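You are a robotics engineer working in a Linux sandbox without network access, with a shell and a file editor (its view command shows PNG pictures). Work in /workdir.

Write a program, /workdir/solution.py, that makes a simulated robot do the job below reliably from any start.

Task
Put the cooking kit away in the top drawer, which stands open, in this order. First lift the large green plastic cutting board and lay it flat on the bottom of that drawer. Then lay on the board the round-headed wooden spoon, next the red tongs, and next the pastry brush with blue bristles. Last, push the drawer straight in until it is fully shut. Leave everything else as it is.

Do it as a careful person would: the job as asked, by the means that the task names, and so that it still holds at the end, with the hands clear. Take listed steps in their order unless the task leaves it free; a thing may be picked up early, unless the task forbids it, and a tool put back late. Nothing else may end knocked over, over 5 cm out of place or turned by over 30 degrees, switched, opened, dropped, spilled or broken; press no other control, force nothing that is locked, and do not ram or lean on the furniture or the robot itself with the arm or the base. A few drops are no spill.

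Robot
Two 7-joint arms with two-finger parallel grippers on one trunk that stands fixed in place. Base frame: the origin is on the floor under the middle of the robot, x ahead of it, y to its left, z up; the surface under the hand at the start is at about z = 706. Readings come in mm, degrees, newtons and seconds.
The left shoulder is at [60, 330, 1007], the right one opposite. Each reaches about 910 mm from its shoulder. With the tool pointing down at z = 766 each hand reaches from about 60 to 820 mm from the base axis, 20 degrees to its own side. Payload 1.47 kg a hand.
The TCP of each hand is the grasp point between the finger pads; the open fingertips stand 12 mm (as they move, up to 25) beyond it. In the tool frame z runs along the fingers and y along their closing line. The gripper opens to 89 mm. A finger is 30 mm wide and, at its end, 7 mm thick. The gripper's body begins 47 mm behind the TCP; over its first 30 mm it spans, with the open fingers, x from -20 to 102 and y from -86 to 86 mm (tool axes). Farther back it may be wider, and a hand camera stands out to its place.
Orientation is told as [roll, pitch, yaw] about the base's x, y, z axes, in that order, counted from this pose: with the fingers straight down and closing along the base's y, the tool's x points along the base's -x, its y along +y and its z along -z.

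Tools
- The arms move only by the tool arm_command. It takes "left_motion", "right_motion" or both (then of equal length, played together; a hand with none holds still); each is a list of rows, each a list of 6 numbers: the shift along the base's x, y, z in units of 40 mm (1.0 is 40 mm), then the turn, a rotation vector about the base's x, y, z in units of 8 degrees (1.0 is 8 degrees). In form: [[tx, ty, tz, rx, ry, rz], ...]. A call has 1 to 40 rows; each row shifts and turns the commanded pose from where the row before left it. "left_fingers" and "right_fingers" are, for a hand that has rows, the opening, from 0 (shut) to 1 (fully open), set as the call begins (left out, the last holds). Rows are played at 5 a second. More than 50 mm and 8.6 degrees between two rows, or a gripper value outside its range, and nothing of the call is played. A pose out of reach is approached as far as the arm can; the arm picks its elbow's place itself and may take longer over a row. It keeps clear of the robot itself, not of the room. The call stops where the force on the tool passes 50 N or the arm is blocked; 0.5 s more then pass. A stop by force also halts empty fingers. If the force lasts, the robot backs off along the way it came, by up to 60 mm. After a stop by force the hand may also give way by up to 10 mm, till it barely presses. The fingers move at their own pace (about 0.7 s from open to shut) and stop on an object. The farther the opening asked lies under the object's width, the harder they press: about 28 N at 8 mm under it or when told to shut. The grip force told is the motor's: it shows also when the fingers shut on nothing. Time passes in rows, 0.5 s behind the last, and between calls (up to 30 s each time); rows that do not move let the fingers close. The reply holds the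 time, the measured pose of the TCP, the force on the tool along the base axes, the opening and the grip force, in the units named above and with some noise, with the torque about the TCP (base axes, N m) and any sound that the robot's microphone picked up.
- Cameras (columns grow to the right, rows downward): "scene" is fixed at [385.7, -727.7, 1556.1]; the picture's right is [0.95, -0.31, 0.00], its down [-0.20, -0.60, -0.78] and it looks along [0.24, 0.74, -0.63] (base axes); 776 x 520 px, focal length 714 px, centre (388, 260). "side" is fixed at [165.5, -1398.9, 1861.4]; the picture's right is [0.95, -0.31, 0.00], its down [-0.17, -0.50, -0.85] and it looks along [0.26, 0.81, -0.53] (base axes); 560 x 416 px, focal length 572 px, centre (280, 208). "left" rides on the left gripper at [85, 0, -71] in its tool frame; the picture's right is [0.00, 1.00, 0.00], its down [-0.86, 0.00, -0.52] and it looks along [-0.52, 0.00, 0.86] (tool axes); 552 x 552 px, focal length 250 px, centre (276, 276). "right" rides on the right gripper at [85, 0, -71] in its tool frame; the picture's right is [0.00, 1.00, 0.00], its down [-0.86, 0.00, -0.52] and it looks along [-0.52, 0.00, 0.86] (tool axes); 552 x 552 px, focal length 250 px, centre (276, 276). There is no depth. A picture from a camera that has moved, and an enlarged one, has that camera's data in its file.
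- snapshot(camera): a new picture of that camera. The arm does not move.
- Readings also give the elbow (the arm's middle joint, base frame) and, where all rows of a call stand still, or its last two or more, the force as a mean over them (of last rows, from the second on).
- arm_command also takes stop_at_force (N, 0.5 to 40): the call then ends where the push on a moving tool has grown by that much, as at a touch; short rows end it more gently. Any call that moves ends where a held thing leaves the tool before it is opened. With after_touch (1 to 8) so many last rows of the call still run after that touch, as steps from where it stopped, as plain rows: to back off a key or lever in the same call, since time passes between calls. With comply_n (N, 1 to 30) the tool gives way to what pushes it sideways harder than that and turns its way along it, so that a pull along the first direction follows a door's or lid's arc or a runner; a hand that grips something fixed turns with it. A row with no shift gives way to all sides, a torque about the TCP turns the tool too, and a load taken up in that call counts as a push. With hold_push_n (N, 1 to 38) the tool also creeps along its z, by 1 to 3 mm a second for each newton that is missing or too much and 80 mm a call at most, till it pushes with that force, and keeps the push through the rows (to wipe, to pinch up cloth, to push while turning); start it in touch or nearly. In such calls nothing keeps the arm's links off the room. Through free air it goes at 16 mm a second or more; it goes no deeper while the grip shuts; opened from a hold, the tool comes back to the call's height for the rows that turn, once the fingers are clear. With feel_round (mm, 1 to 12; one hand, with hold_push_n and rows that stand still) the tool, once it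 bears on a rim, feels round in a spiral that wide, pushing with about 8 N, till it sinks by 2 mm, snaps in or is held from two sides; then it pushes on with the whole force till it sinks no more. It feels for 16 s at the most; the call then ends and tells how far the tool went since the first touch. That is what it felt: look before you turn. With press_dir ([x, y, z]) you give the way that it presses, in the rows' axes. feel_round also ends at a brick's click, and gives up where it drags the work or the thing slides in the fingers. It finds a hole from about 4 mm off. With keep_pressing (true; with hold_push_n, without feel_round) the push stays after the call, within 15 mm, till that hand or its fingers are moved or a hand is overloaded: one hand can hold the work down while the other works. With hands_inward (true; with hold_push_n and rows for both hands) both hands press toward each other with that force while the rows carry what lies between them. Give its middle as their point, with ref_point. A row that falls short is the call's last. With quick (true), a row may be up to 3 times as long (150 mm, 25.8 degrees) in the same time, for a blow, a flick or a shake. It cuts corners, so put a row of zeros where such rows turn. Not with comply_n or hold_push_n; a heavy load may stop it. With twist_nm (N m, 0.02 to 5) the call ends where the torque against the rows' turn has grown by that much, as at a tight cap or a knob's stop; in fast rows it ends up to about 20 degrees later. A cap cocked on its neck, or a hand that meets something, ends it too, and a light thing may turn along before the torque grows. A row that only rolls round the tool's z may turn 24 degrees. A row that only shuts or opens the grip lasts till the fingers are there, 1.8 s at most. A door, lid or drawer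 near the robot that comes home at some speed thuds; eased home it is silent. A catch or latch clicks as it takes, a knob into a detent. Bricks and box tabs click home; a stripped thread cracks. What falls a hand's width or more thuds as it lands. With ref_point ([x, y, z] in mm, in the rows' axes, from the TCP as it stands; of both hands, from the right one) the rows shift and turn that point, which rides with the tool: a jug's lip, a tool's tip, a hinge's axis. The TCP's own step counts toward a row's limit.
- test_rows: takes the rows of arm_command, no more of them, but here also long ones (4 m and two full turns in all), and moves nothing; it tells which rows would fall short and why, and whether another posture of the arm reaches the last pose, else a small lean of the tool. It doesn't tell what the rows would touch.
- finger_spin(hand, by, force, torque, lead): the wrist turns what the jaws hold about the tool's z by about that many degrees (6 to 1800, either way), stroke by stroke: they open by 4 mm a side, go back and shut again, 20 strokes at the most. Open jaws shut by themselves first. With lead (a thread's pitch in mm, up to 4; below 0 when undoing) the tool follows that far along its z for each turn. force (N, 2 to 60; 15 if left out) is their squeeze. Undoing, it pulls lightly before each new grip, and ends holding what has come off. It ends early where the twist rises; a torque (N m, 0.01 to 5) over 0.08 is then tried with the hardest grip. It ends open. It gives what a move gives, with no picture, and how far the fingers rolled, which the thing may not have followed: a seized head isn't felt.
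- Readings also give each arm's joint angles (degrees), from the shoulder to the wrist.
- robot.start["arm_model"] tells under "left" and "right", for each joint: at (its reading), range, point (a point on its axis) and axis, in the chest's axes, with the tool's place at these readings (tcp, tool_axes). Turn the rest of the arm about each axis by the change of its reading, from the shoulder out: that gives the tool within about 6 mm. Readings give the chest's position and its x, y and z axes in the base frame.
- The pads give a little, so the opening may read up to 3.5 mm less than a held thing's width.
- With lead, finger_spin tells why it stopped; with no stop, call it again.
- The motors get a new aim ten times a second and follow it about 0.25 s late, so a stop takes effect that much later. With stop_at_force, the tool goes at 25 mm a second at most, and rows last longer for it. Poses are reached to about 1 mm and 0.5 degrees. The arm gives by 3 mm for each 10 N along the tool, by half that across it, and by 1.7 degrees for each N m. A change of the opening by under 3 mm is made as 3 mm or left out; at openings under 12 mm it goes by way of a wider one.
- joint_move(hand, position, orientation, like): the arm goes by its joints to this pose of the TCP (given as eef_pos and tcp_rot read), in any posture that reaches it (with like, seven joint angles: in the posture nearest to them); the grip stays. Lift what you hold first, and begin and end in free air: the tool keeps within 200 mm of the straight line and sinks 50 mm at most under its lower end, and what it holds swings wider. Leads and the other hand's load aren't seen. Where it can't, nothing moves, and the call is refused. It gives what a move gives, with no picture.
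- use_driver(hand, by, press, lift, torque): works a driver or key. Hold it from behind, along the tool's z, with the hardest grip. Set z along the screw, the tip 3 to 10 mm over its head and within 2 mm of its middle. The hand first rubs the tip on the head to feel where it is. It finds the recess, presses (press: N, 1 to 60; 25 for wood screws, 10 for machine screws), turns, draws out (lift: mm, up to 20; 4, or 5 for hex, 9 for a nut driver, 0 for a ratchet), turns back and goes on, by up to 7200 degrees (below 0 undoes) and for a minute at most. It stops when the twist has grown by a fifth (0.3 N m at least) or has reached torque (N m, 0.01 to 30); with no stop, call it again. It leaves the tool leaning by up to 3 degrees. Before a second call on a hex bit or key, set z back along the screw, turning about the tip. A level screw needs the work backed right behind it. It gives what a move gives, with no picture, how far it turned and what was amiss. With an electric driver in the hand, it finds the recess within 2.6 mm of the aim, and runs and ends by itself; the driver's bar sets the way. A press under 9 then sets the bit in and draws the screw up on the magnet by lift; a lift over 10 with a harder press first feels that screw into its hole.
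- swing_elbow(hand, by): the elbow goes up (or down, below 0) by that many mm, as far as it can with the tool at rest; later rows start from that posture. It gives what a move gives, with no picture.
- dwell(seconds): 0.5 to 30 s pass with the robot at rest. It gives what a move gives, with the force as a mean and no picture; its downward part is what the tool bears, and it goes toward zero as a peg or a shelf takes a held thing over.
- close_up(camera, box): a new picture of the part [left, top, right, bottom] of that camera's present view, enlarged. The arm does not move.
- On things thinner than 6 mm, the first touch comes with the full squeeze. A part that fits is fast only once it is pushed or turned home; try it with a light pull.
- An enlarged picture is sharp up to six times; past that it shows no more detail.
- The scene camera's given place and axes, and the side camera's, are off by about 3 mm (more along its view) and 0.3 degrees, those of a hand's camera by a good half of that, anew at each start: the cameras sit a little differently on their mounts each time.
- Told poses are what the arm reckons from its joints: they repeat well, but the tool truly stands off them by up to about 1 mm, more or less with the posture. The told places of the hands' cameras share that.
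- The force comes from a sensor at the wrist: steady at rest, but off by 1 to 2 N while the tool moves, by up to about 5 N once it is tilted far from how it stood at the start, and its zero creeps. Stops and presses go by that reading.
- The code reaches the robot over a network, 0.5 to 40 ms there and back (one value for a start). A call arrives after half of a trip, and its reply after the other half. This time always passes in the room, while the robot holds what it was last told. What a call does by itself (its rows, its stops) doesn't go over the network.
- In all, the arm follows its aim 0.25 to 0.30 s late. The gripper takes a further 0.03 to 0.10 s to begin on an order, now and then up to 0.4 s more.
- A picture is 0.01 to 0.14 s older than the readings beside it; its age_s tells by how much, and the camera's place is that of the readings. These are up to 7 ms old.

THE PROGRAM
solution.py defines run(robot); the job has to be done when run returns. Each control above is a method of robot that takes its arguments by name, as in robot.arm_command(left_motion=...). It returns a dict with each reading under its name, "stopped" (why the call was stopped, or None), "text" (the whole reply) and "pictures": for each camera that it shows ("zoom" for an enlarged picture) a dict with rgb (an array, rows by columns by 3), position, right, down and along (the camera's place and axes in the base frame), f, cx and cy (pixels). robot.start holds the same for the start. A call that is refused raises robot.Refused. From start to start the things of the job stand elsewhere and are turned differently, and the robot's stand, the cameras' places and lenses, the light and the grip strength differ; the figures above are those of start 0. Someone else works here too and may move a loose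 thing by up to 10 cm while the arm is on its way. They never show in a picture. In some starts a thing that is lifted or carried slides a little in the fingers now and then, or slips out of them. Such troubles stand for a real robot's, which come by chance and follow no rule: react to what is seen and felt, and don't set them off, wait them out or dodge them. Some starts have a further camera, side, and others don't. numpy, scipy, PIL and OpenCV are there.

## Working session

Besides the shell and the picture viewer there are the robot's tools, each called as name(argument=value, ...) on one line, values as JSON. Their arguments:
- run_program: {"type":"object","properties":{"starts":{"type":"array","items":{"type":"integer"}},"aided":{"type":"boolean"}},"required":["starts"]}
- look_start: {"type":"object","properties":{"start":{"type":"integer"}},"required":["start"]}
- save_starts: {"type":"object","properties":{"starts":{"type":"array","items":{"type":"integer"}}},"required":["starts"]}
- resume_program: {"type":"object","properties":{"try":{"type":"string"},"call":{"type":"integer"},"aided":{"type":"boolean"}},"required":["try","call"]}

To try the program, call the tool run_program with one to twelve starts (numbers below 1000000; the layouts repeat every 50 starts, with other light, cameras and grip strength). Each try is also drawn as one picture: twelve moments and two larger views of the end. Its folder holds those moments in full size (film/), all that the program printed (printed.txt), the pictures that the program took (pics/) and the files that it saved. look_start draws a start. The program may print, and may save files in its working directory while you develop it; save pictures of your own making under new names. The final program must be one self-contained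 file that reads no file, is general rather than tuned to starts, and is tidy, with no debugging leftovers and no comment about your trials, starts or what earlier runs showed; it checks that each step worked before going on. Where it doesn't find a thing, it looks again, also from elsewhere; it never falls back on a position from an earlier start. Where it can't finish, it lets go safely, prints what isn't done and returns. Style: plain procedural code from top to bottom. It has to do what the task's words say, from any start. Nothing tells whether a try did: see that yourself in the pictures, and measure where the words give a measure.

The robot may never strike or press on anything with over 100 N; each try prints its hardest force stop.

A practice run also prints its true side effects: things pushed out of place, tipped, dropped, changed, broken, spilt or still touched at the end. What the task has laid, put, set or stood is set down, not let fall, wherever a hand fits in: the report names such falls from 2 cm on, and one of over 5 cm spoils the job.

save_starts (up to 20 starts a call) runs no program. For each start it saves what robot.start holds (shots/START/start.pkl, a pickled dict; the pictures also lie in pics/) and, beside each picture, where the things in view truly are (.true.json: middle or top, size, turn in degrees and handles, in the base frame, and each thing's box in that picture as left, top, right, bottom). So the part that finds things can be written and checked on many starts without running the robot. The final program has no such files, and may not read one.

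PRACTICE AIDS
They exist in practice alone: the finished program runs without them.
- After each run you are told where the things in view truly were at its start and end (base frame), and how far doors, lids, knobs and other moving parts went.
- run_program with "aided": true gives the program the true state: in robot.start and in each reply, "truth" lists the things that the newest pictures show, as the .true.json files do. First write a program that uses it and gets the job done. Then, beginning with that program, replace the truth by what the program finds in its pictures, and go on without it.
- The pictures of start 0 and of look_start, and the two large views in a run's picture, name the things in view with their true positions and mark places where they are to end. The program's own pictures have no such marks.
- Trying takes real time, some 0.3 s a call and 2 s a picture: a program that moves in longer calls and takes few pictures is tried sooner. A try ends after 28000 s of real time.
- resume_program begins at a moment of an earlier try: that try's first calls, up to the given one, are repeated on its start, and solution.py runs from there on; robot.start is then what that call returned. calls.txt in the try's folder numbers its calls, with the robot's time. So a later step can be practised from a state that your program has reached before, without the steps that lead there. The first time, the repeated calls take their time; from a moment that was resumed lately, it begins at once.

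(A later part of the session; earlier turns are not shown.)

```bash
cd /workdir; ls; wc -l src/*.py; cat mk; cat src/00_head.py src/10_see.py src/20_things.py
```

```text
dev
mk
pics
runs
shots
solution.py
src
start0
v
   90 src/00_head.py
  131 src/10_see.py
  123 src/20_things.py
  233 src/30_plan.py
  146 src/40_move.py
  182 src/50_steps.py
  188 src/60_utensils.py
   84 src/70_run.py
 1177 total
#!/bin/bash
cd /workdir; cat src/*.py > dev/sol.py
if [ "$1" = final ]; then cp dev/sol.py solution.py; else cat dev/sol.py dev/shim.py $1 > solution.py; fi
python3 -c "import ast;ast.parse(open('/workdir/solution.py').read())"; wc -l solution.py
"""Put the cutting board, spoon, tongs and brush away in the open drawer, and shut it.

Lengths are mm, angles degrees. All planning is done in the room frame: its origin is on the floor under
the counter's edge, on the drawer's centre line; u runs into the cabinet, v to the left and z up.
"""
import functools
import itertools

import cv2
import numpy as np
from scipy.ndimage import map_coordinates
from scipy.optimize import minimize
from scipy.spatial.distance import cdist
from scipy.spatial.transform import Rotation

HANDS = ("left", "right")
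UP = np.array([0.0, 0.0, 1.0])
FINGERS_DOWN = np.diag([-1.0, 1.0, -1.0])
FULL_OPEN = 88.8
CAMERA_AT, CAMERA_ALONG = np.array([85.0, 0.0, -71.0]), np.array([-0.52, 0.0, 0.86])
WRIST_BEHIND, WRIST_REACH, ELBOW_STRAIGHT = 247.0, 725.0, 26.0
CLEAR_Z = 1060.0

# The furniture's sizes. The drawer's own are counted along u from the outer face of its front panel.
COUNTER_Z, COUNTER_UNDER_Z, COUNTER_END_V = 850.0, 820.0, 300.0
BOTTOM_Z, RIM_Z, PANEL_Z = 705.5, 786.0, 816.0
PANEL_THICK, INSIDE_FRONT, INSIDE_BACK = 18.0, 30.0, 536.0
INSIDE_HALF, OUTSIDE_HALF, PANEL_HALF = 253.0, 265.5, 297.0
HANDLE_OUT, SHUT_U = 50.0, 11.0

# Boxes (low corner, high corner) that the arms keep out of: the sink's rack, dishes and tap, the cups,
# the soap and the two walls.
KEEP_OUT = (((42, -2000, 0), (2000, -365, 862)), ((74, -2000, 0), (2000, -375, 958)),
            ((240, -2000, 0), (2000, -510, 1310)), ((212, -400, 0), (416, -266, 975)),
            ((455, -48, 0), (2000, 48, 1030)), ((580, -2000, 0), (2000, 2000, 2000)),
            ((-2000, 815, 0), (2000, 2000, 2000)))

# The board, and the pile of cloths on a trivet that it rests on.
BOARD_LONG, BOARD_WIDE, BOARD_THICK = 380.0, 260.0, 11.0
PILE_HALF, PILE_Z = np.array([103.0, 95.0]), 912.0

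# The jaws' opening before and after they hold the board; how far the TCP stands in from the board's edge for the first
# nip and for the full grip; and how far the board is drawn out over the pile between the two.
BOARD_OPEN, BOARD_LET_GO = 30.0, 58.0
BOARD_NIP, BOARD_BITE, BOARD_DRAW = -9.0, 42.0, 56.0

# For each utensil: from where to where along it the jaws can take it and where best, and its line across the board.
UTENSILS = ("spoon", "tongs", "brush")
GRIP_RANGE = {"spoon": (-140, 135, 40), "tongs": (-130, 125, -25), "brush": (-95, 85, 10)}
SLOT = {"spoon": 52.0, "tongs": -26.0, "brush": -98.0}

# The share of its outline by which each thing counts as seen.
WELL_SEEN = {"board": 0.4, "spoon": 0.56, "tongs": 0.5, "brush": 0.56}

STEPS = {"room": "find the drawer", "board": "lay the board in the drawer", "spoon": "lay the spoon on the board",
         "tongs": "lay the tongs on the board", "brush": "lay the brush on the board",
         "check": "see that all lies in its place", "drawer": "shut the drawer"}
ATTEMPTS = 12

# Hue and saturation of each colour, in the plane of log(red / green) and log(blue / green).
COLOURS = {"red": (-3.0, 0.8), "wood": (-58.0, 0.45), "green": (-133.0, 0.5), "blue": (114.0, 0.42)}

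# Each thing's coloured parts as it lies, x toward its head: colour, z from and to, spine of (x, y, half width).
SHAPES = {
    "board": [("green", 1, 11, [(-190, 0, 120), (-180, 0, 130), (180, 0, 130), (190, 0, 120)])],
    "spoon": [("wood", 5, 9, [(-150, 0, 6), (66, 0, 6), (72, 0, 13), (86, 0, 20), (108, 0, 24), (130, 0, 21),
                              (143, 0, 13), (150, 0, 4)])],
    "tongs": [("red", low, 30 - low, [(x, side * y, half) for x, y, half in spine]) for side in (-1, 1)
              for low, spine in ((8, [(-138, 3, 3), (-112, 4, 4)]), (8, [(-100, 7, 3), (42, 23.5, 3)]),
                                 (6, [(84, 28, 2.5), (138, 33, 2.5)]))],
    "brush": [("wood", 4, 7, [(-103, 0, 5), (-95, 0, 9), (-30, 0, 8.5), (41, 0, 12.5)]),
              ("blue", 5, 10, [(41, 0, 18), (100, 0, 18)])],
}


def turn(axis, angle):
    return Rotation.from_euler(axis, angle, degrees=True).as_matrix()


def heading(angle):
    return np.array([np.cos(np.radians(angle)), np.sin(np.radians(angle)), 0.0])


def bearing(vectors):
    return np.degrees(np.arctan2(vectors[..., 1], vectors[..., 0]))


def wrap(angle, period=360.0):
    return (angle + period / 2) % period - period / 2


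# ---------------------------------------------------------------- pictures

def in_frame(picture, origin, axes):
    """The picture with its camera's place told in another frame."""
    moved = dict(picture, position=(np.array(picture["position"], float) - origin) @ axes)
    for key in ("right", "down", "along"):
        moved[key] = np.array(picture[key], float) @ axes
    return moved


def camera_matrix(picture):
    """Maps an offset from the camera to homogeneous array indices (column, row)."""
    along = np.asarray(picture["along"])
    return np.array([picture["f"] * np.asarray(picture["right"]) + (picture["cx"] - 0.5) * along,
                     picture["f"] * np.asarray(picture["down"]) + (picture["cy"] - 0.5) * along, along])


def project(picture, points):
    seen = (points - picture["position"]) @ camera_matrix(picture).T
    return seen[..., :2] / np.maximum(seen[..., 2:], 1e-3)


def sample(picture, layer, points):
    """A layer of the picture at these points of the room; NaN where the picture doesn't show them."""
    pixel = project(picture, points)
    return map_coordinates(layer, [pixel[..., 1], pixel[..., 0]], order=1, cval=np.nan)


def plan_view(picture, layer, corner, row_step, column_step, shape):
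    """A layer of the picture laid onto a plane's grid; NaN where the picture doesn't show it."""
    mapping = camera_matrix(picture) @ np.column_stack([column_step, row_step, corner - picture["position"]])
    view = cv2.warpPerspective(layer, mapping, shape[::-1], flags=cv2.INTER_LINEAR | cv2.WARP_INVERSE_MAP,
                               borderValue=np.nan)
    rows, columns = np.ogrid[:shape[0], :shape[1]]
    view[mapping[2, 0] * columns + mapping[2, 1] * rows + mapping[2, 2] < 20] = np.nan
    return view


def brightness(picture):
    grey = cv2.cvtColor(np.ascontiguousarray(picture["rgb"]), cv2.COLOR_RGB2GRAY).astype(np.float32)
    return np.log(cv2.GaussianBlur(grey, (0, 0), 0.7) + 25)


# ---------------------------------------------------------------- finding the drawer

def drawer_edges(length):
    """The drawer's upper edges as (start, end, normal), with this much of its box in view."""
    edges = [((u, -PANEL_HALF, PANEL_Z), (u, PANEL_HALF, PANEL_Z), (1, 0, 0)) for u in (0, PANEL_THICK)]
    edges.append(((INSIDE_FRONT, -INSIDE_HALF, RIM_Z), (INSIDE_FRONT, INSIDE_HALF, RIM_Z), (1, 0, 0)))
    for side in (-1, 1):
        edges.append(((0, side * PANEL_HALF, PANEL_Z), (PANEL_THICK, side * PANEL_HALF, PANEL_Z), (0, 1, 0)))
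        for v in (INSIDE_HALF, OUTSIDE_HALF):
            edges.append(((INSIDE_FRONT, side * v, RIM_Z), (length, side * v, RIM_Z), (0, 1, 0)))
    return np.array(edges, float)


def edge_points(edges, spacing):
    counts = [int(np.linalg.norm(end - start) / spacing) + 2 for start, end, _ in edges]
    points = np.vstack([np.linspace(start, end, n) for (start, end, _), n in zip(edges, counts)])
    return points, np.repeat(edges[:, 2], counts, axis=0)


def edge_strength(pictures, greys, points, normals, reach):
    """How plainly, from 0 to 1, the pictures show a step in brightness across these points."""
    total = 0.0
    for picture, grey in zip(pictures, greys):
        step = sample(picture, grey, points + reach * normals) - sample(picture, grey, points - reach * normals)
        total = total + np.tanh(np.abs(np.nan_to_num(step)) / 0.2).mean(axis=-1)
    return total / len(pictures)


def drawer_guesses(pictures, greys, count):
    """The likeliest places (x, y, yaw) of the front panel's middle, from a sweep over the floor ahead."""
    cell, size = 5.0, 320
    guesses = []
    for yaw in np.arange(-80.0, 81.0, 1.5):
        axes = turn("z", yaw)
        corner = np.array([400.0, 0.0, 0.0]) - axes @ np.array([1.0, 1.0, 0.0]) * cell * size / 2
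        steps = {}
        for z in (RIM_Z, PANEL_Z):
            views = [plan_view(p, g, corner + z * UP, axes[:, 0] * cell, axes[:, 1] * cell, (size, size))
                     for p, g in zip(pictures, greys)]
            slopes = np.tanh(np.abs(np.nan_to_num(np.gradient(np.array(views), axis=(1, 2)))) / 0.1)
            steps[z] = (slopes[0] - slopes[1]).sum(axis=0)
        score = np.zeros((size, size), np.float32)
        for start, end, normal in drawer_edges(350.0):
            extent = np.maximum(np.round((end - start)[:2] / cell), 1).astype(int)
            sums = cv2.boxFilter(steps[start[2]], -1, (int(extent[1]), int(extent[0])), normalize=False)
            shift = np.round((start + end)[:2] / 2 / cell).astype(int)
            score += (normal[0] - normal[1]) * np.roll(sums, -shift, axis=(0, 1))
        row, column = np.unravel_index(score.argmax(), score.shape)
        guesses.append((score.max(), *(corner + axes @ np.array([row, column, 0]) * cell)[:2], yaw))
    return [guess[1:] for guess in sorted(guesses, reverse=True)[:count]]


def climb(score, start, steps):
    """The nearest maximum of score, and its value."""
    start = np.array(start, float)
    simplex = np.vstack([start, start + np.diag(steps)])
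    best = minimize(lambda x: -score(x), start, method="Nelder-Mead",
                    options={"initial_simplex": simplex, "xatol": 0.05, "fatol": 1e-4, "maxfev": 250})
    return best.x, -best.fun


def find_room(pictures):
    """The room frame's origin and yaw and the front panel's u, or None if the drawer isn't plain to see."""
    greys = [brightness(picture) for picture in pictures]
    points, normals = edge_points(drawer_edges(350.0), 8.0)

    def fit(place, reach=2.5):
        axes = turn("z", place[2])
        return edge_strength(pictures, greys, points @ axes.T + [place[0], place[1], 0], normals @ axes.T, reach)

    fits = [climb(lambda x: fit(x, 4.0), guess, [5, 5, 1]) for guess in drawer_guesses(pictures, greys, 4)]
    place = max(fits, key=lambda f: f[1])[0]
    for way in (0, 90):
        guesses = [place + shift * heading(place[2] + way) for shift in np.arange(-24.0, 25.0, 6.0)]
        place, strength = max((climb(fit, guess, [2, 2, 0.3]) for guess in guesses), key=lambda f: f[1])
    aside = np.mean([fit(place + [*shift, 0]) for shift in itertools.product((-37, 37), repeat=2)])
    axes, panel = turn("z", place[2]), np.array([place[0], place[1], 0.0])

    outs = np.arange(300.0, 520.0)
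    edges = np.array([((0, -INSIDE_HALF, z), (0, COUNTER_END_V, z), (1, 0, 0)) for z in (COUNTER_Z, COUNTER_UNDER_Z)])
    line, across = edge_points(edges, 8.0)
    lines = (line + outs[:, None, None] * np.array([1.0, 0, 0])) @ axes.T + panel
    counter = edge_strength(pictures, greys, lines, across @ axes.T, 2.5)
    if strength < aside + 0.12 or counter.max() < np.median(counter) + 0.15:
        return None
    out = outs[counter.argmax()]
    return panel + out * axes[:, 0], place[2], -out


# ---------------------------------------------------------------- finding the board and the utensils

def colour_layers(picture, on_hand):
    """For each colour, how much each pixel is of it (0 to 1); NaN where a hand hides its camera's view."""
    rgb = cv2.GaussianBlur(picture["rgb"].astype(np.float32), (0, 0), 0.6)
    logs = np.log(rgb + 12)
    tint = logs[..., 0] - logs[..., 1] + 1j * (logs[..., 2] - logs[..., 1])
    light = np.where(rgb.max(axis=2) < 252, rgb.min(axis=2), 0)
    white = tint[light >= np.percentile(light, 80)]
    tint -= np.median(white.real) + 1j * np.median(white.imag)
    below = ((np.arange(len(rgb)) - picture["cy"]) / picture["f"])[:, None]
    dark = (below > 0) & (rgb.max(axis=2) < 55) & (np.abs(tint) < 0.25)
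    hidden = on_hand & ((below > 0.72) | (cv2.dilate(dark.astype(np.uint8), np.ones((3, 3))) > 0))
    layers = {}
    for colour, (hue, saturation) in COLOURS.items():
        off_hue = wrap(np.angle(tint, deg=True) - hue)
        layer = np.clip(2.5 * np.abs(tint) / saturation - 0.75, 0, 1) * np.exp(-(off_hue / 35) ** 4)
        layers[colour] = np.where(hidden, np.nan, layer).astype(np.float32)
    return layers


def into_drawer(picture, panel):
    """The picture with NaN in its colour layers wherever the counter or the drawer's walls hide the drawer's inside."""
    rows, columns = np.indices(picture["rgb"].shape[:2])
    rays = np.dstack([columns, rows, np.ones_like(rows)]) @ np.linalg.inv(camera_matrix(picture)).T
    slopes = np.moveaxis(rays[..., :2], -1, 0) / np.maximum(-rays[..., 2], 1e-3)
    top, under, front, rim = (picture["position"][:2, None, None] + slopes * max(picture["position"][2] - z, 0)
                              for z in (COUNTER_Z, COUNTER_UNDER_Z, PANEL_Z, RIM_Z))
    shown = ((np.maximum(top[0], under[0]) < -8) & (front[0] > panel + PANEL_THICK + 5)
             & (rim[0] > panel + INSIDE_FRONT + 5) & (np.abs(rim[1]) < INSIDE_HALF - 5))
    return dict(picture, layers={colour: np.where(shown, layer, np.nan) for colour, layer in picture["layers"].items()})


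@functools.cache
def stencil(name):
    """For each colour of a thing: points outside, just inside and deep inside its outline, and their weights."""
    parts = {}
    for colour, low, high, spine in SHAPES[name]:
        x, y, half = np.array(spine, float).T
        corners = np.concatenate([x + 1j * (y - half), (x + 1j * (y + half))[::-1]])
        for start, end in zip(corners, np.roll(corners, -1)):
            count = int(abs(end - start) / 6) + 1
            steps = -1j * (end - start) / abs(end - start) * np.array([4, -2, -max(0.6 * half.min(), 2)])
            for share, z in itertools.product((np.arange(count) + 0.5) / count, (low, high)):
                points = [(point.real, point.imag, z) for point in start + share * (end - start) + steps]
                parts.setdefault(colour, []).append((points, abs(end - start) / count))
    total = sum(length for part in parts.values() for _, length in part)
    return {colour: (np.stack([points for points, _ in part], axis=1), np.array([length for _, length in part]) / total)
            for colour, part in parts.items()}


@functools.cache
def outline(name):
    """Points round a thing's top and underside, in its own frame."""
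    return np.vstack([points[1] for points, _ in stencil(name).values()])[::3]


def placed(points, place):
    """Points of a thing's own frame, for the thing lying at place = (u, v, z, yaw)."""
    return points @ turn("z", place[3]).T + place[:3]


def stencil_colours(pictures, name, place):
    """What each picture shows under the stencil of a thing at this place: outside, inside, deep inside; the weights."""
    parts = stencil(name)
    shown = [[sample(picture, picture["layers"][colour], placed(points, place)) for picture in pictures]
             for colour, (points, _) in parts.items()]
    return *np.concatenate(shown, axis=2).swapaxes(0, 1), np.concatenate([weights for _, weights in parts.values()])


def agreement(pictures, name, place):
    """How well the pictures bear out a thing at this place; near cameras count for more."""
    outside, inside, deep, weights = stencil_colours(pictures, name, place)
    trust = np.array([np.linalg.norm(picture["position"] - place[:3]) ** -2 for picture in pictures])
    return trust @ (np.nan_to_num(inside - outside) + np.nan_to_num(deep - 1) / 4) @ weights / trust.sum()


def share_seen(pictures, name, place):
    """The share of the outline of a thing at this place that at least one picture shows."""
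    outside, inside, _, weights = stencil_colours(pictures, name, place)
    return np.clip(2 * np.nan_to_num(inside - outside), 0, 1).max(axis=0) @ weights


def sweep(pictures, name, z, low, high, count):
    """The likeliest places of a thing lying at height z with its middle between low and high (u, v)."""
    cell, margin = 4.0, 60
    corner = np.array([*low, z + outline(name)[:, 2].mean()])
    corner[:2] -= margin * cell
    shape = tuple(int(n) + 2 * margin for n in np.subtract(high, low) / cell)
    views = {}
    for colour in stencil(name):
        plans = [plan_view(p, p["layers"][colour], corner, [cell, 0, 0], [0, cell, 0], shape) for p in pictures]
        views[colour] = cv2.GaussianBlur(np.nan_to_num(np.array(plans) - 0.3).sum(axis=0), (0, 0), 0.8)
    peaks = []
    for yaw in np.arange(-180.0, 180.0, 4.0):
        score = 0.0
        for colour, (points, weights) in stencil(name).items():
            kernel = np.zeros((2 * margin + 1,) * 2, np.float32)
            cells = np.round(placed(points, [0, 0, 0, yaw]) / cell).astype(int) + margin
            np.add.at(kernel, (cells[..., 0], cells[..., 1]), np.outer([-1, 1, 1], weights))
            score = score + cv2.matchTemplate(views[colour], kernel, cv2.TM_CCORR)
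        row, column = np.unravel_index(score.argmax(), score.shape)
        peaks.append((score.max(), low[0] + row * cell, low[1] + column * cell, z, yaw))
    tops = [peak for i, peak in enumerate(peaks) if peak[0] >= max(peaks[i - 1][0], peaks[(i + 1) % len(peaks)][0])]
    return [np.array(peak[1:]) for peak in sorted(tops, reverse=True)[:count]]


def refine(pictures, name, guess):
    """The place near the guess, on its level, that the pictures bear out best, and how well they do."""
    best, score = climb(lambda x: agreement(pictures, name, np.insert(x, 2, guess[2])), guess[[0, 1, 3]], [4, 4, 2])
    return np.insert(best, 2, guess[2]), score


def fit_thing(name, supports, last):
    """The place (u, v, z of its underside, yaw) of a thing on one of the supports, and the share of it seen."""
    fits = []
    for pictures, z, low, high in supports:
        guesses = sweep(pictures, name, z, low, high, 3) + ([last] if last is not None and last[2] == z else [])
        place, _ = max((refine(pictures, name, guess) for guess in guesses), key=lambda fit: fit[1])
        fits.append((place, share_seen(pictures, name, place)))
    return max(fits, key=lambda fit: fit[1])
```

```bash
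cd /workdir; cat src/30_plan.py src/40_move.py
```

```text
# ---------------------------------------------------------------- poses of the tool

def pose_at(position, axes):
    pose = np.eye(4)
    pose[:3, :3], pose[:3, 3] = axes, position
    return pose


def shifted(pose, by):
    return pose_at(pose[:3, 3] + by, pose[:3, :3])


def frame_of(place):
    return pose_at(place[:3], turn("z", place[3]))


def leaning(yaw, tilt, roll=0.0):
    """Tool axes with the fingers tilted from straight down toward yaw, and the camera ahead of and above them."""
    return turn("z", yaw) @ turn("x", roll) @ turn("y", -tilt) @ turn("z", 180) @ FINGERS_DOWN


def spin_between(start, end):
    return Rotation.from_matrix(end[..., :3, :3] @ np.swapaxes(start[..., :3, :3], -1, -2)).as_rotvec()


def between(start, end, share):
    pose = start + share * (end - start)
    pose[..., :3, :3] = Rotation.from_rotvec(share * spin_between(start, end)).as_matrix() @ start[..., :3, :3]
    return pose


def gap_between(start, end):
    """The distance and the angle between poses."""
    return (np.linalg.norm(end[..., :3, 3] - start[..., :3, 3], axis=-1),
            np.degrees(np.linalg.norm(spin_between(start, end), axis=-1)))


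def carried(poses, points):
    """Points of the tool's frame in the room, for each pose."""
    return points @ np.swapaxes(poses[..., :3, :3], -1, -2) + poses[..., None, :3, 3]


def tip_reach(opening):
    """How far the fingertips stand beyond the TCP."""
    return np.sqrt(55.0 ** 2 - (opening / 2 - 8.9) ** 2) - 30


# ---------------------------------------------------------------- the arms

def arm_in_room(start, hand, origin, axes):
    model = start["arm_model"][hand]
    chest_axes = np.array(start["chest axes"]) @ axes
    chest = (np.array(start["chest position"]) - origin) @ axes
    joint_axes = np.array(model["axis"]) @ chest_axes
    points = np.array(model["point"]) @ chest_axes + chest
    tool = Rotation.from_matrix((np.array(model["tool_axes"]) @ chest_axes).T).as_matrix()
    return {"at": np.array(model["at"]), "range": np.array(model["range"]), "points": points, "shoulder": points[0],
            "axes": joint_axes / np.linalg.norm(joint_axes, axis=1, keepdims=True), "ahead": chest_axes[0],
            "tool": pose_at(np.array(model["tcp"]) @ chest_axes + chest, tool)}


def arm_at(arm, angles):
    """For each row of joint angles: a point on each joint's axis, those axes, and the tool's pose."""
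    moved = np.tile(np.eye(4), (len(angles), 1, 1))
    points, axes = np.empty((2, len(angles), 7, 3))
    for joint, (point, axis) in enumerate(zip(arm["points"], arm["axes"])):
        points[:, joint] = moved[:, :3, :3] @ point + moved[:, :3, 3]
        axes[:, joint] = moved[:, :3, :3] @ axis
        step = Rotation.from_rotvec(np.outer(angles[:, joint] - arm["at"][joint], axis), degrees=True).as_matrix()
        moved[:, :3, :3] = moved[:, :3, :3] @ step
        moved[:, :3, 3] = points[:, joint] - moved[:, :3, :3] @ point
    return points, axes, moved @ arm["tool"]


def settle(arm, angles, targets, rounds):
    """Joint angles that bring the tool to the targets with the least change, as the arm's own control does."""
    for _ in range(rounds):
        points, axes, tools = arm_at(arm, angles)
        miss = np.hstack([(targets - tools)[:, :3, 3] / 400, spin_between(tools, targets)])
        rates = np.concatenate([np.cross(axes, tools[:, None, :3, 3] - points) / 400, axes], axis=2)
        step = (rates @ np.linalg.solve(np.swapaxes(rates, 1, 2) @ rates + 3e-4 * np.eye(6), miss[..., None]))[..., 0]
        angles = angles + np.degrees(step) / np.maximum(np.abs(step).max(axis=1, keepdims=True) / 0.5, 1)
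    return angles


def postures(arm, targets):
    """For each target, a few different sets of joint angles that may reach it."""
    kinds = np.array([(-swivel, 15, swivel, 95, *wrist, 0) for swivel in (-40, 0, 40)
                      for wrist in ((-75, 50), (75, 50), (0, -35))], float)
    targets = np.repeat(targets, len(kinds), axis=0)
    angles = np.resize(kinds, (len(targets), 7))
    wrists = targets[:, :3, 3] - WRIST_BEHIND * targets[:, :3, 2] - arm["shoulder"]
    mirror = arm["axes"][0, 2]
    angles[:, 0] += mirror * wrap(bearing(wrists) - bearing(arm["ahead"]))
    rest = np.swapaxes(arm_at(arm, angles)[2][:, :3, :3], 1, 2) @ targets[:, :3, :3]
    angles[:, 6] = mirror * np.degrees(np.arctan2(rest[:, 1, 0] - rest[:, 0, 1], rest[:, 0, 0] + rest[:, 1, 1]))
    angles = wrap(settle(arm, angles, targets, 14))
    return angles.reshape(-1, len(kinds), 7)


@functools.cache
def hand_balls(opening):
    """Balls (x, y, z, radius) in the tool's frame that fill the gripper; the first twelve are its fingers."""
    tip = tip_reach(opening)
    finger = [(x, 3.5, tip - back, 5) for x in (-10, 10) for back in (5, 19)] + [(0, 6, tip - 36, 11), (0, 18, tip - 54, 13)]
    balls = [(x, side * (opening / 2 + y), z, r) for x, y, z, r in finger + [(0, 30, tip - 72, 13)] for side in (-1, 1)]
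    balls += [(0, side * 25, z, 30) for side in (-1, 1) for z in (-80, -120)]
    return np.array(balls + [(0, 0, -170, 46), (0, 0, -210, 46), (0, 0, -250, 50), (-35, 0, -105, 24),
                             (-35, 0, -135, 24), (90, 0, -85, 28), (55, 0, -125, 22)])


def link_balls(points):
    """Balls that fill the arm from above its shoulder to its wrist."""
    elbow, wrist = points[:, 3], points[:, 5]
    centres = [(points[:, 0] + points[:, 2]) / 2, points[:, 2], elbow, (2 * elbow + wrist) / 3, (elbow + 2 * wrist) / 3,
               wrist, points[:, 6]]
    return np.stack(centres, axis=1), np.array([62, 62, 62, 58, 52, 55, 52])


def box_clearance(points, boxes):
    """Each point's distance from the nearest of the boxes (low corner, high corner); below 0 inside one."""
    nearest = np.full(points.shape[:-1], np.inf)
    coordinates = np.ascontiguousarray(np.moveaxis(points, -1, 0))
    for low, high in boxes:
        outside = [np.maximum(a - c, c - b) for c, a, b in zip(coordinates, low, high)]
        distance = np.sqrt(sum(np.maximum(o, 0) ** 2 for o in outside)) + np.minimum(np.maximum.reduce(outside), 0)
        nearest = np.minimum(nearest, distance)
    return nearest


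def ball_clearance(points, balls):
    return (cdist(points.reshape(-1, 3), balls[:, :3]) - balls[:, 3]).min(axis=1).reshape(points.shape[:-1])


# ---------------------------------------------------------------- planning

def counter_boxes(job):
    """The counter, the walls and whatever stands on the counter, with a margin round all but its top."""
    boxes = [((-6, -2000, COUNTER_UNDER_Z - 6), (2000, COUNTER_END_V, COUNTER_Z - 1)),
             ((SHUT_U - 6, -2000, 0), (2000, -PANEL_HALF, COUNTER_UNDER_Z))] + list(KEEP_OUT)
    if "pile" in job:
        boxes.append(((*(job["pile"] - PILE_HALF - 3), COUNTER_Z), (*(job["pile"] + PILE_HALF + 3), PILE_Z)))
    return boxes


def drawer_boxes(job):
    """The open drawer, with a margin round all but its bottom."""
    u, margin = job["panel"], 6
    boxes = [((u - margin, -PANEL_HALF - margin, 0), (u + PANEL_THICK + margin, PANEL_HALF + margin, PANEL_Z + margin)),
             ((u - HANDLE_OUT, -OUTSIDE_HALF, 0), (u + INSIDE_FRONT + margin, OUTSIDE_HALF, RIM_Z + margin)),
             ((u, -OUTSIDE_HALF, 0), (u + INSIDE_BACK, OUTSIDE_HALF, BOTTOM_Z - 1))]
    for low, high in ((-OUTSIDE_HALF, -INSIDE_HALF), (INSIDE_HALF, OUTSIDE_HALF)):
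        boxes.append(((u, low - margin, 0), (u + INSIDE_BACK, high + margin, RIM_Z + margin)))
    return boxes


def body_balls(job, hand):
    """The columns that the arms stand on, and the other arm as it is now."""
    balls = [(*arm["shoulder"][:2], z, 75) for arm in job["arms"].values() for z in range(760, 1050, 70)]
    other = HANDS[hand == "left"]
    points, _, tools = arm_at(job["arms"][other], joint_angles(job, other)[None])
    centres, radii = link_balls(points)
    gripper = hand_balls(FULL_OPEN)
    return np.vstack([balls, np.column_stack([centres[0], radii + 30]),
                      np.column_stack([carried(tools[0], gripper[:, :3]), gripper[:, 3] + 30])])


def strain(job, hand, angles, targets, grippers, boxes, body):
    """What it costs to hold these postures; infinite where one misses its target, a joint's range or free space."""
    arm = job["arms"][hand]
    points, _, tools = arm_at(arm, angles)
    distance, angle = gap_between(tools, targets)
    spare = np.minimum(angles - arm["range"][:, 0], arm["range"][:, 1] - angles)
    spare[:, 3] = np.minimum(spare[:, 3], angles[:, 3] - ELBOW_STRAIGHT)
    links, link_radii = link_balls(points)
    centres = np.concatenate([links, carried(tools, grippers[..., :3])], axis=1)
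    radii = np.hstack([np.tile(link_radii, (len(angles), 1)), grippers[..., 3]])
    room = box_clearance(centres, boxes) - radii
    arm_room = np.minimum(room[:, :7].min(axis=1), (ball_clearance(centres, body) - radii)[:, 4:].min(axis=1))
    allowed = (distance < 2) & (angle < 1) & (spare.min(axis=1) > 8) & (room.min(axis=1) > 0) & (arm_room > 0)
    cost = (np.maximum(30 - spare, 0) ** 2).sum(axis=1) / 30 + np.maximum(50 - arm_room, 0) / 2
    return np.where(allowed, cost, np.inf)


def follow(job, hand, options, boxes):
    """Those of one hand's options whose course the arm can follow, each with its best posture to begin in."""
    arm, body = job["arms"][hand], body_balls(job, hand)
    courses = np.array([option["course"] for option in options])
    if "posture" in options[0]:
        begin = settle(arm, np.array([option["posture"] for option in options]), courses[:, 0], 3)[:, None]
    else:
        begin = postures(arm, courses[:, 0])
    owner = np.repeat(np.arange(len(options)), begin.shape[1])
    begin = begin.reshape(-1, 7)
    grippers = np.array([[hand_balls(w) for w in np.broadcast_to(o["opening"], courses.shape[1])] for o in options])
    alive, angles = np.arange(len(begin)), begin
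    worst = strain(job, hand, angles, courses[owner, 0], grippers[owner, 0], boxes, body)
    for leg in range(courses.shape[1] - 1):
        distance, angle = gap_between(courses[:, leg], courses[:, leg + 1])
        for share in np.linspace(0, 1, int(max(distance.max() / 30, angle.max() / 10)) + 2)[1:]:
            alive, angles, worst = (values[np.isfinite(worst)] for values in (alive, angles, worst))
            if not len(alive):
                return []
            targets = between(courses[owner[alive], leg], courses[owner[alive], leg + 1], share)
            before, angles = angles, settle(arm, angles, targets, 3)
            haste = np.maximum(np.abs(angles - before).max(axis=1) - 14, 0)
            gripper = grippers[owner[alive], leg + 1]
            worst = np.maximum(worst, haste + strain(job, hand, angles, targets, gripper, boxes, body))
    worst = worst + np.abs(begin[alive, 2]) / 30
    best = {owner[row]: (cost, row) for cost, row in sorted(zip(worst, alive), reverse=True) if np.isfinite(cost)}
    return [dict(options[i], posture=begin[row], total=options[i]["cost"] + cost) for i, (cost, row) in best.items()]


def within_reach(job, option):
    poses = np.array(option["course"])
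    wrists = poses[:, :3, 3] - WRIST_BEHIND * poses[:, :3, 2]
    return np.linalg.norm(wrists - job["arms"][option["hand"]]["shoulder"], axis=1).max() < WRIST_REACH


def workable(job, options, boxes, wanted=1):
    """Options that can be followed, best first. Each is a hand, a course of poses, the jaws' opening and a cost."""
    options = sorted((option for option in options if within_reach(job, option)), key=lambda option: option["cost"])
    found = []
    for first in range(0, len(options), 80):
        if len(found) >= wanted and found[wanted - 1]["total"] < options[first]["cost"] + 10:
            break
        for hand in HANDS:
            own = [option for option in options[first:first + 80] if option["hand"] == hand]
            found += follow(job, hand, own, boxes) if own else []
        found.sort(key=lambda option: option["total"])
    return found


# ---------------------------------------------------------------- moving and looking

class Setback(Exception):
    """A step went otherwise than planned and has to be begun again."""


def set_room(job, origin, yaw):
    job["origin"], job["axes"] = origin, turn("z", yaw)
    job["arms"] = {hand: arm_in_room(job["robot"].start, hand, origin, job["axes"]) for hand in HANDS}


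def joint_angles(job, hand):
    return np.array(job["reading"][f"{hand}_joint angles"], float)


def jaw_width(job, hand):
    return job["reading"][f"{hand}_gripper_width"]


def tool_pose(job, hand):
    position = np.array(job["reading"][f"{hand}_eef_pos"]) - job["origin"]
    axes = turn("xyz", job["reading"][f"{hand}_tcp_rot"]) @ FINGERS_DOWN
    return pose_at(position @ job["axes"], job["axes"].T @ axes)


def move(job, hand, poses, opening=None, pace=40.0, touch=None, leeway=12.0):
    """Goes straight from pose to pose, pace mm a row. Tells whether a push of touch newtons ended it."""
    rows = []
    for start, end in zip([tool_pose(job, hand)] + poses, poses):
        distance, angle = gap_between(start, end)
        count = int(max(distance / pace, angle / np.clip(pace / 5, 2, 7))) + 1
        shift, spin = job["axes"] @ (end - start)[:3, 3], job["axes"] @ np.degrees(spin_between(start, end))
        rows += [[*(shift / count / 40).tolist(), *(spin / count / 8).tolist()]] * count
    extras = {} if opening is None else {f"{hand}_fingers": min(opening / FULL_OPEN, 1.0)}
    if touch:
        extras["stop_at_force"] = touch
    for first in range(0, len(rows), 40):
        job["reading"] = job["robot"].arm_command(**{f"{hand}_motion": rows[first:first + 40]}, **extras)
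        stopped = job["reading"]["stopped"]
        if stopped and touch and "as was asked" in stopped:
            return True
        if stopped:
            raise Setback(stopped)
    distance, angle = gap_between(tool_pose(job, hand), poses[-1])
    if distance > leeway or angle > leeway / 2:
        raise Setback(f"the {hand} hand fell short of its aim")
    return False


def set_jaws(job, hand, opening):
    """Opens or shuts the jaws with the arm at rest, and tells their width."""
    job["reading"] = job["robot"].arm_command(**{f"{hand}_motion": [[0.0] * 6] * 4,
                                                 f"{hand}_fingers": min(opening / FULL_OPEN, 1.0)})
    return jaw_width(job, hand)


def aloft(job, hand, pose):
    """The pose raised clear of everything in the room, and drawn in toward the shoulder where the wrist is far out."""
    out = (pose[:3, 3] - WRIST_BEHIND * pose[:3, 2] - job["arms"][hand]["shoulder"]) * [1, 1, 0]
    inward = np.clip(np.linalg.norm(out) - 480, 0, 130) * out / np.linalg.norm(out)
    return shifted(pose, max(CLEAR_Z - pose[2, 3], 0) * UP - inward)


def rise(job, hand):
    """Takes a low hand up into free air; one that lies level first backs out along its fingers."""
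    pose = tool_pose(job, hand)
    if pose[2, 3] < CLEAR_Z - 15:
        free = shifted(pose, -75 * pose[:3, 2] if pose[2, 2] > -0.3 else max(COUNTER_Z + 25 - pose[2, 3], 60) * UP)
        move(job, hand, [free], pace=15, leeway=60)
        move(job, hand, [aloft(job, hand, free)])


def let_go(job):
    """Takes a load that is still in the jaws back along its course to where it lay, and frees both hands."""
    if "load" in job:
        hand, course, opening = job.pop("load")
        try:
            if set_jaws(job, hand, 0) > 5:
                passed = gap_between(np.array(course), tool_pose(job, hand))[0].argmin()
                move(job, hand, course[max(passed - 1, 0)::-1], pace=12)
        finally:
            set_jaws(job, hand, opening)
    for hand in HANDS:
        rise(job, hand)


def travel(job, plan):
    """Brings the plan's hand, through free air, to the first pose of its course in the planned posture."""
    hand, pose = plan["hand"], plan["course"][0]
    rise(job, hand)
    angles = Rotation.from_matrix(job["axes"] @ pose[:3, :3] @ FINGERS_DOWN).as_euler("xyz", degrees=True)
    job["reading"] = job["robot"].joint_move(hand=hand, position=(job["axes"] @ pose[:3, 3] + job["origin"]).tolist(),
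                                             orientation=angles.tolist(), like=plan["posture"].tolist())
    if job["reading"]["stopped"]:
        raise Setback(job["reading"]["stopped"])


def park(job, hand):
    """Holds the hand high up before its own shoulder, with its camera over the room ahead."""
    arm, side = job["arms"][hand], 1 if hand == "left" else -1
    yaw = bearing(arm["ahead"])
    pose = pose_at(arm["shoulder"] + turn("z", yaw) @ [270, side * 60, 230], leaning(yaw - side * 10, 35))
    if gap_between(tool_pose(job, hand), pose)[0] > 20:
        start = settle(arm, np.array([[-10.0, -55, -8, 125, 8, 78, -25]]), pose[None], 14)[0]
        travel(job, {"hand": hand, "course": [pose], "posture": start})
    if jaw_width(job, hand) < FULL_OPEN - 5:
        set_jaws(job, hand, FULL_OPEN)


def take_turn(job, plan):
    """Clears the other hand away and brings the plan's hand to the first pose of its course."""
    park(job, HANDS[plan["hand"] == "left"])
    travel(job, plan)


def prepared(job, camera, picture):
    return dict(in_frame(picture, job["origin"], job["axes"]), layers=colour_layers(picture, camera in HANDS))


def look(job, cameras):
    return [prepared(job, camera, job["robot"].snapshot(camera=camera)["pictures"][camera]) for camera in cameras]


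def surroundings(job):
    return counter_boxes(job) + drawer_boxes(job)


def look_at(job, target):
    """Takes a hand's camera over a point of the room, and gives its picture and the scene camera's."""
    options = []
    for hand, tilt, aside, back in itertools.product(HANDS, (15, 30, 45, 60), (0, -25, 25), (0, 100)):
        out = target - job["arms"][hand]["shoulder"]
        axes = leaning(bearing(out) + aside, tilt)
        along = axes @ CAMERA_ALONG
        camera = target - along * (CLEAR_Z + 105 - target[2]) / -along[2] - back * heading(bearing(out))
        options.append({"hand": hand, "course": [pose_at(camera - axes @ CAMERA_AT, axes)], "opening": FULL_OPEN,
                        "cost": abs(tilt - 35) / 2 + abs(aside) / 5 + back / 8 + np.linalg.norm(out) / 50})
    plans = workable(job, options, surroundings(job))
    if not plans:
        return look(job, job["fixed cameras"])
    take_turn(job, plans[0])
    if jaw_width(job, plans[0]["hand"]) < FULL_OPEN - 5:
        set_jaws(job, plans[0]["hand"], FULL_OPEN)
    return look(job, [plans[0]["hand"], "scene"])
```

```bash
cd /workdir; cat src/50_steps.py
```

```text
# ---------------------------------------------------------------- keeping track of things

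def find_drawer(job):
    """Sets the room frame by the open drawer, looking from ever more places till it is plain to see."""
    robot = job["robot"]
    pictures = [robot.start["pictures"][camera] for camera in (*HANDS, "scene")]
    for hand in HANDS:
        park(job, hand)
    for swing in (0, 35, -35):
        for hand in HANDS if swing else ():
            move(job, hand, [pose_at(tool_pose(job, hand)[:3, 3], leaning(swing, 35))])
        pictures += [robot.snapshot(camera=camera)["pictures"][camera] for camera in (*HANDS, "scene")]
        room = find_room([in_frame(picture, np.zeros(3), np.eye(3)) for picture in pictures])
        if room:
            origin, yaw, job["panel"] = room
            set_room(job, origin, yaw)
            return True
    raise Setback("the open drawer isn't plain to see")


def sightings(job, pictures, names):
    """The places of those of the named things that the pictures show well."""
    inside = [into_drawer(picture, job["panel"]) for picture in pictures]
    drawer = (job["panel"] + INSIDE_FRONT, -INSIDE_HALF), (40, INSIDE_HALF)
    for_board = [(pictures, PILE_Z, (0, -200), (420, COUNTER_END_V)), (inside, BOTTOM_Z, *drawer)]
    for_rest = [(pictures, COUNTER_Z, (-20, -420), (550, COUNTER_END_V)), (inside, BOTTOM_Z + BOARD_THICK, *drawer)]
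    if "pile" in job:
        for_rest.append((pictures, PILE_Z, job["pile"] - PILE_HALF, job["pile"] + PILE_HALF))
    fits = {name: fit_thing(name, for_board if name == "board" else for_rest, job["places"].get(name)) for name in names}
    return {name: place for name, (place, share) in fits.items() if share > WELL_SEEN[name]}


def survey(job, pictures):
    """Notes the place of each thing that the pictures show well, and gives those."""
    seen = sightings(job, pictures, SHAPES)
    job["places"].update(seen)
    return seen


def find(job, name):
    """A thing's present place: by the fixed cameras, else by a hand's, taken over one spot after another."""
    spots = [job["places"][name][:3]] if name in job["places"] else []
    spots += [(150, -120, COUNTER_Z), (-170, 0, BOTTOM_Z), (330, -60, COUNTER_Z), (150, 150, COUNTER_Z)]
    if name in survey(job, look(job, job["fixed cameras"])):
        return job["places"][name]
    for spot in spots:
        if name in survey(job, look_at(job, np.array(spot, float))):
            return job["places"][name]
    raise Setback(f"the {name} is nowhere to be seen")


def confirm(job, name, place, hand):
    """Looks once more with the jaws at a thing, and gives up this grip if the thing is plainly elsewhere."""
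    pictures = look(job, [hand, *job["fixed cameras"]])
    seen = sightings(job, pictures, [name]).get(name, place)
    if np.linalg.norm(seen[:3] - place[:3]) > 20 and agreement(pictures, name, seen) > agreement(pictures, name, place):
        job["places"][name] = seen
        raise Setback(f"the {name} has moved")


def other_utensils(job, name):
    """Points round the utensils, but for the named one, where they were last seen."""
    others = [placed(outline(other), place) for other, place in job["places"].items() if other not in ("board", name)]
    return np.vstack([np.empty((0, 3))] + others)


def hand_room(pose, opening, points):
    """How far the gripper stays from these points."""
    balls = hand_balls(opening)
    return (cdist(points, carried(pose, balls[:, :3])) - balls[:, 3]).min(initial=np.inf)


def in_place(job, name):
    """Whether the board, as last seen, lies in the drawer, or a utensil on the board."""
    points = placed(outline(name), job["places"][name])
    if name == "board":
        return points[:, 2].max() < RIM_Z and np.abs(points[:, 1]).max() < INSIDE_HALF + 8
    on_board = carried(np.linalg.inv(frame_of(job["places"]["board"])), points)
    return bool((np.abs(on_board) < [BOARD_LONG / 2 + 10, BOARD_WIDE / 2 + 10, 50]).all())


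# ---------------------------------------------------------------- the board

def board_option(job, hand, side, along, end_u, end_v):
    """A course that takes the board by its near edge and leaves that edge at end_u, end_v on the drawer's bottom."""
    place = job["places"]["board"]
    facing = wrap(place[3] + 90, 180)
    ahead, left = heading(facing), heading(facing + 90)
    edge = place[:3] - BOARD_WIDE / 2 * ahead + along * left + (BOARD_THICK / 2 - 2) * UP

    def level(yaw, pitch):
        return leaning(yaw, 90 - pitch) @ turn("z", 90 * side)

    def by_far_edge(u, v, z, pitch):
        axes = level(0, pitch)
        return pose_at([u, v + along, z] - (BOARD_WIDE - BOARD_BITE) * axes[:, 2], axes)

    def by_lower_tip(u, z, pitch):
        axes = level(0, pitch)
        upward = np.cross(axes[:, 2], [0, 1, 0])
        tip = np.array([u, end_v + along, z])
        return pose_at(tip - tip_reach(BOARD_LET_GO) * axes[:, 2] + (BOARD_LET_GO / 2 + 7) * upward, axes)

    draw = np.clip((place[:2] - job["pile"]) @ ahead[:2] + BOARD_DRAW, 0, BOARD_DRAW)
    ready, nip = (pose_at(edge + by * ahead + rise * UP, level(facing, 4)) for by, rise in ((-65, 4), (BOARD_NIP, 0)))
    course = [aloft(job, hand, pose_at(edge - 110 * ahead, level(facing, 30))), ready, nip,
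              pose_at(edge + (BOARD_BITE - draw) * ahead + 40 * UP, level(facing, 1)),
              by_far_edge(170, (2 * edge[1] + end_v) / 3 - along * 2 / 3, PILE_Z + 35, 6),
              by_far_edge(60, (edge[1] + 2 * end_v) / 3 - along / 3, PILE_Z + 15, 16),
              by_far_edge(end_u + 190, end_v, COUNTER_Z + 35, 30),
              by_far_edge(end_u + 192, end_v, BOTTOM_Z + 45, 40), by_far_edge(end_u + 192, end_v, BOTTOM_Z - 15, 40),
              by_lower_tip(end_u, BOTTOM_Z + 12, 40), by_lower_tip(end_u, BOTTOM_Z + 4, 62),
              by_lower_tip(end_u - 12, BOTTOM_Z + 60, 62)]
    course.append(aloft(job, hand, course[-1]))
    room = min(hand_room(pose, BOARD_OPEN, other_utensils(job, "board")) for pose in (ready, nip))
    return {"hand": hand, "course": course, "opening": [BOARD_OPEN] * 3 + [BOARD_THICK] * 6 + [BOARD_LET_GO] * 4,
            "draw": -draw * ahead, "cost": abs(along) + abs(end_u + 262) + abs(end_v) / 4 + 6 * max(12 - room, 0)}


def plan_board(job):
    choices = itertools.product(HANDS, (1, -1), (0, -15, 15, -30, 30), (-262, -250, -238), (0, -35, 35))
    plans = workable(job, [board_option(job, *choice) for choice in choices], surroundings(job))
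    if not plans:
        raise Setback("neither arm can take the board where it lies")
    return plans[0]


def close_on_board(job, hand, pose):
    job["load"] = hand, [pose], BOARD_OPEN
    move(job, hand, [pose], opening=0, pace=2)
    if not BOARD_THICK - 3.5 < set_jaws(job, hand, 0) < BOARD_THICK + 1.5:
        raise Setback("the fingers didn't close on the board alone")


def grip_board(job, hand, nip, draw):
    """Nips the little that overhangs the pile, draws the board out by it, and grips it again deeply."""
    ahead = heading(bearing(nip[:3, 2]))
    flat = pose_at(nip[:3, 3], Rotation.from_rotvec(-3 * np.cross(UP, ahead), degrees=True).as_matrix() @ nip[:3, :3])
    deeper = draw + (BOARD_BITE - BOARD_NIP) * ahead
    if move(job, hand, [nip], pace=8, touch=5):
        raise Setback("the fingers met something before the board's edge")
    close_on_board(job, hand, shifted(flat, UP))
    move(job, hand, [shifted(flat, draw + 2 * UP)], pace=7)
    del job["load"]
    move(job, hand, [shifted(nip, draw - UP)], opening=BOARD_OPEN, pace=1)
    move(job, hand, [shifted(nip, deeper - UP)], pace=8, touch=6)
    close_on_board(job, hand, shifted(flat, deeper))
    confirm(job, "board", job["places"]["board"] + [*draw, 0], hand)


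def release_board(job, hand, low, tipped):
    """With the board's far edge on the bottom, lets its near edge down on the lower finger and slips that out."""
    pose = tool_pose(job, hand)
    back, upward = -pose[:3, 2], np.cross(pose[:3, 2], [0, 1, 0])
    del job["load"]
    move(job, hand, [shifted(pose, 5 * upward)], opening=22, pace=1.5)
    move(job, hand, [shifted(pose, 22 * upward + 20 * back)], opening=BOARD_LET_GO, pace=6)
    move(job, hand, [low], pace=9)
    move(job, hand, [tipped], pace=10)


def stow_board(job):
    if "board" not in survey(job, look_at(job, find(job, "board")[:3] - [60, 0, 0])):
        raise Setback("the board isn't where it seemed to be")
    if in_place(job, "board"):
        return True
    job.setdefault("pile", job["places"]["board"][:2])
    plan = plan_board(job)
    hand = plan["hand"]
    _, ready, nip, lifted, *way, touch, low, tipped, out, high = plan["course"]
    take_turn(job, plan)
    move(job, hand, [ready], opening=BOARD_OPEN, pace=25)
    grip_board(job, hand, nip, plan["draw"])
    job["load"] = hand, [tool_pose(job, hand), lifted, *way, touch], BOARD_OPEN
    move(job, hand, [lifted], pace=7)
    move(job, hand, way, pace=18)
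    move(job, hand, [touch], pace=5, touch=2.5)
    release_board(job, hand, low, tipped)
    move(job, hand, [out, high], pace=25)
    return "board" in survey(job, look_at(job, out[:3, 3] * [1, 1, 0] + [100, 0, BOTTOM_Z])) and in_place(job, "board")
```

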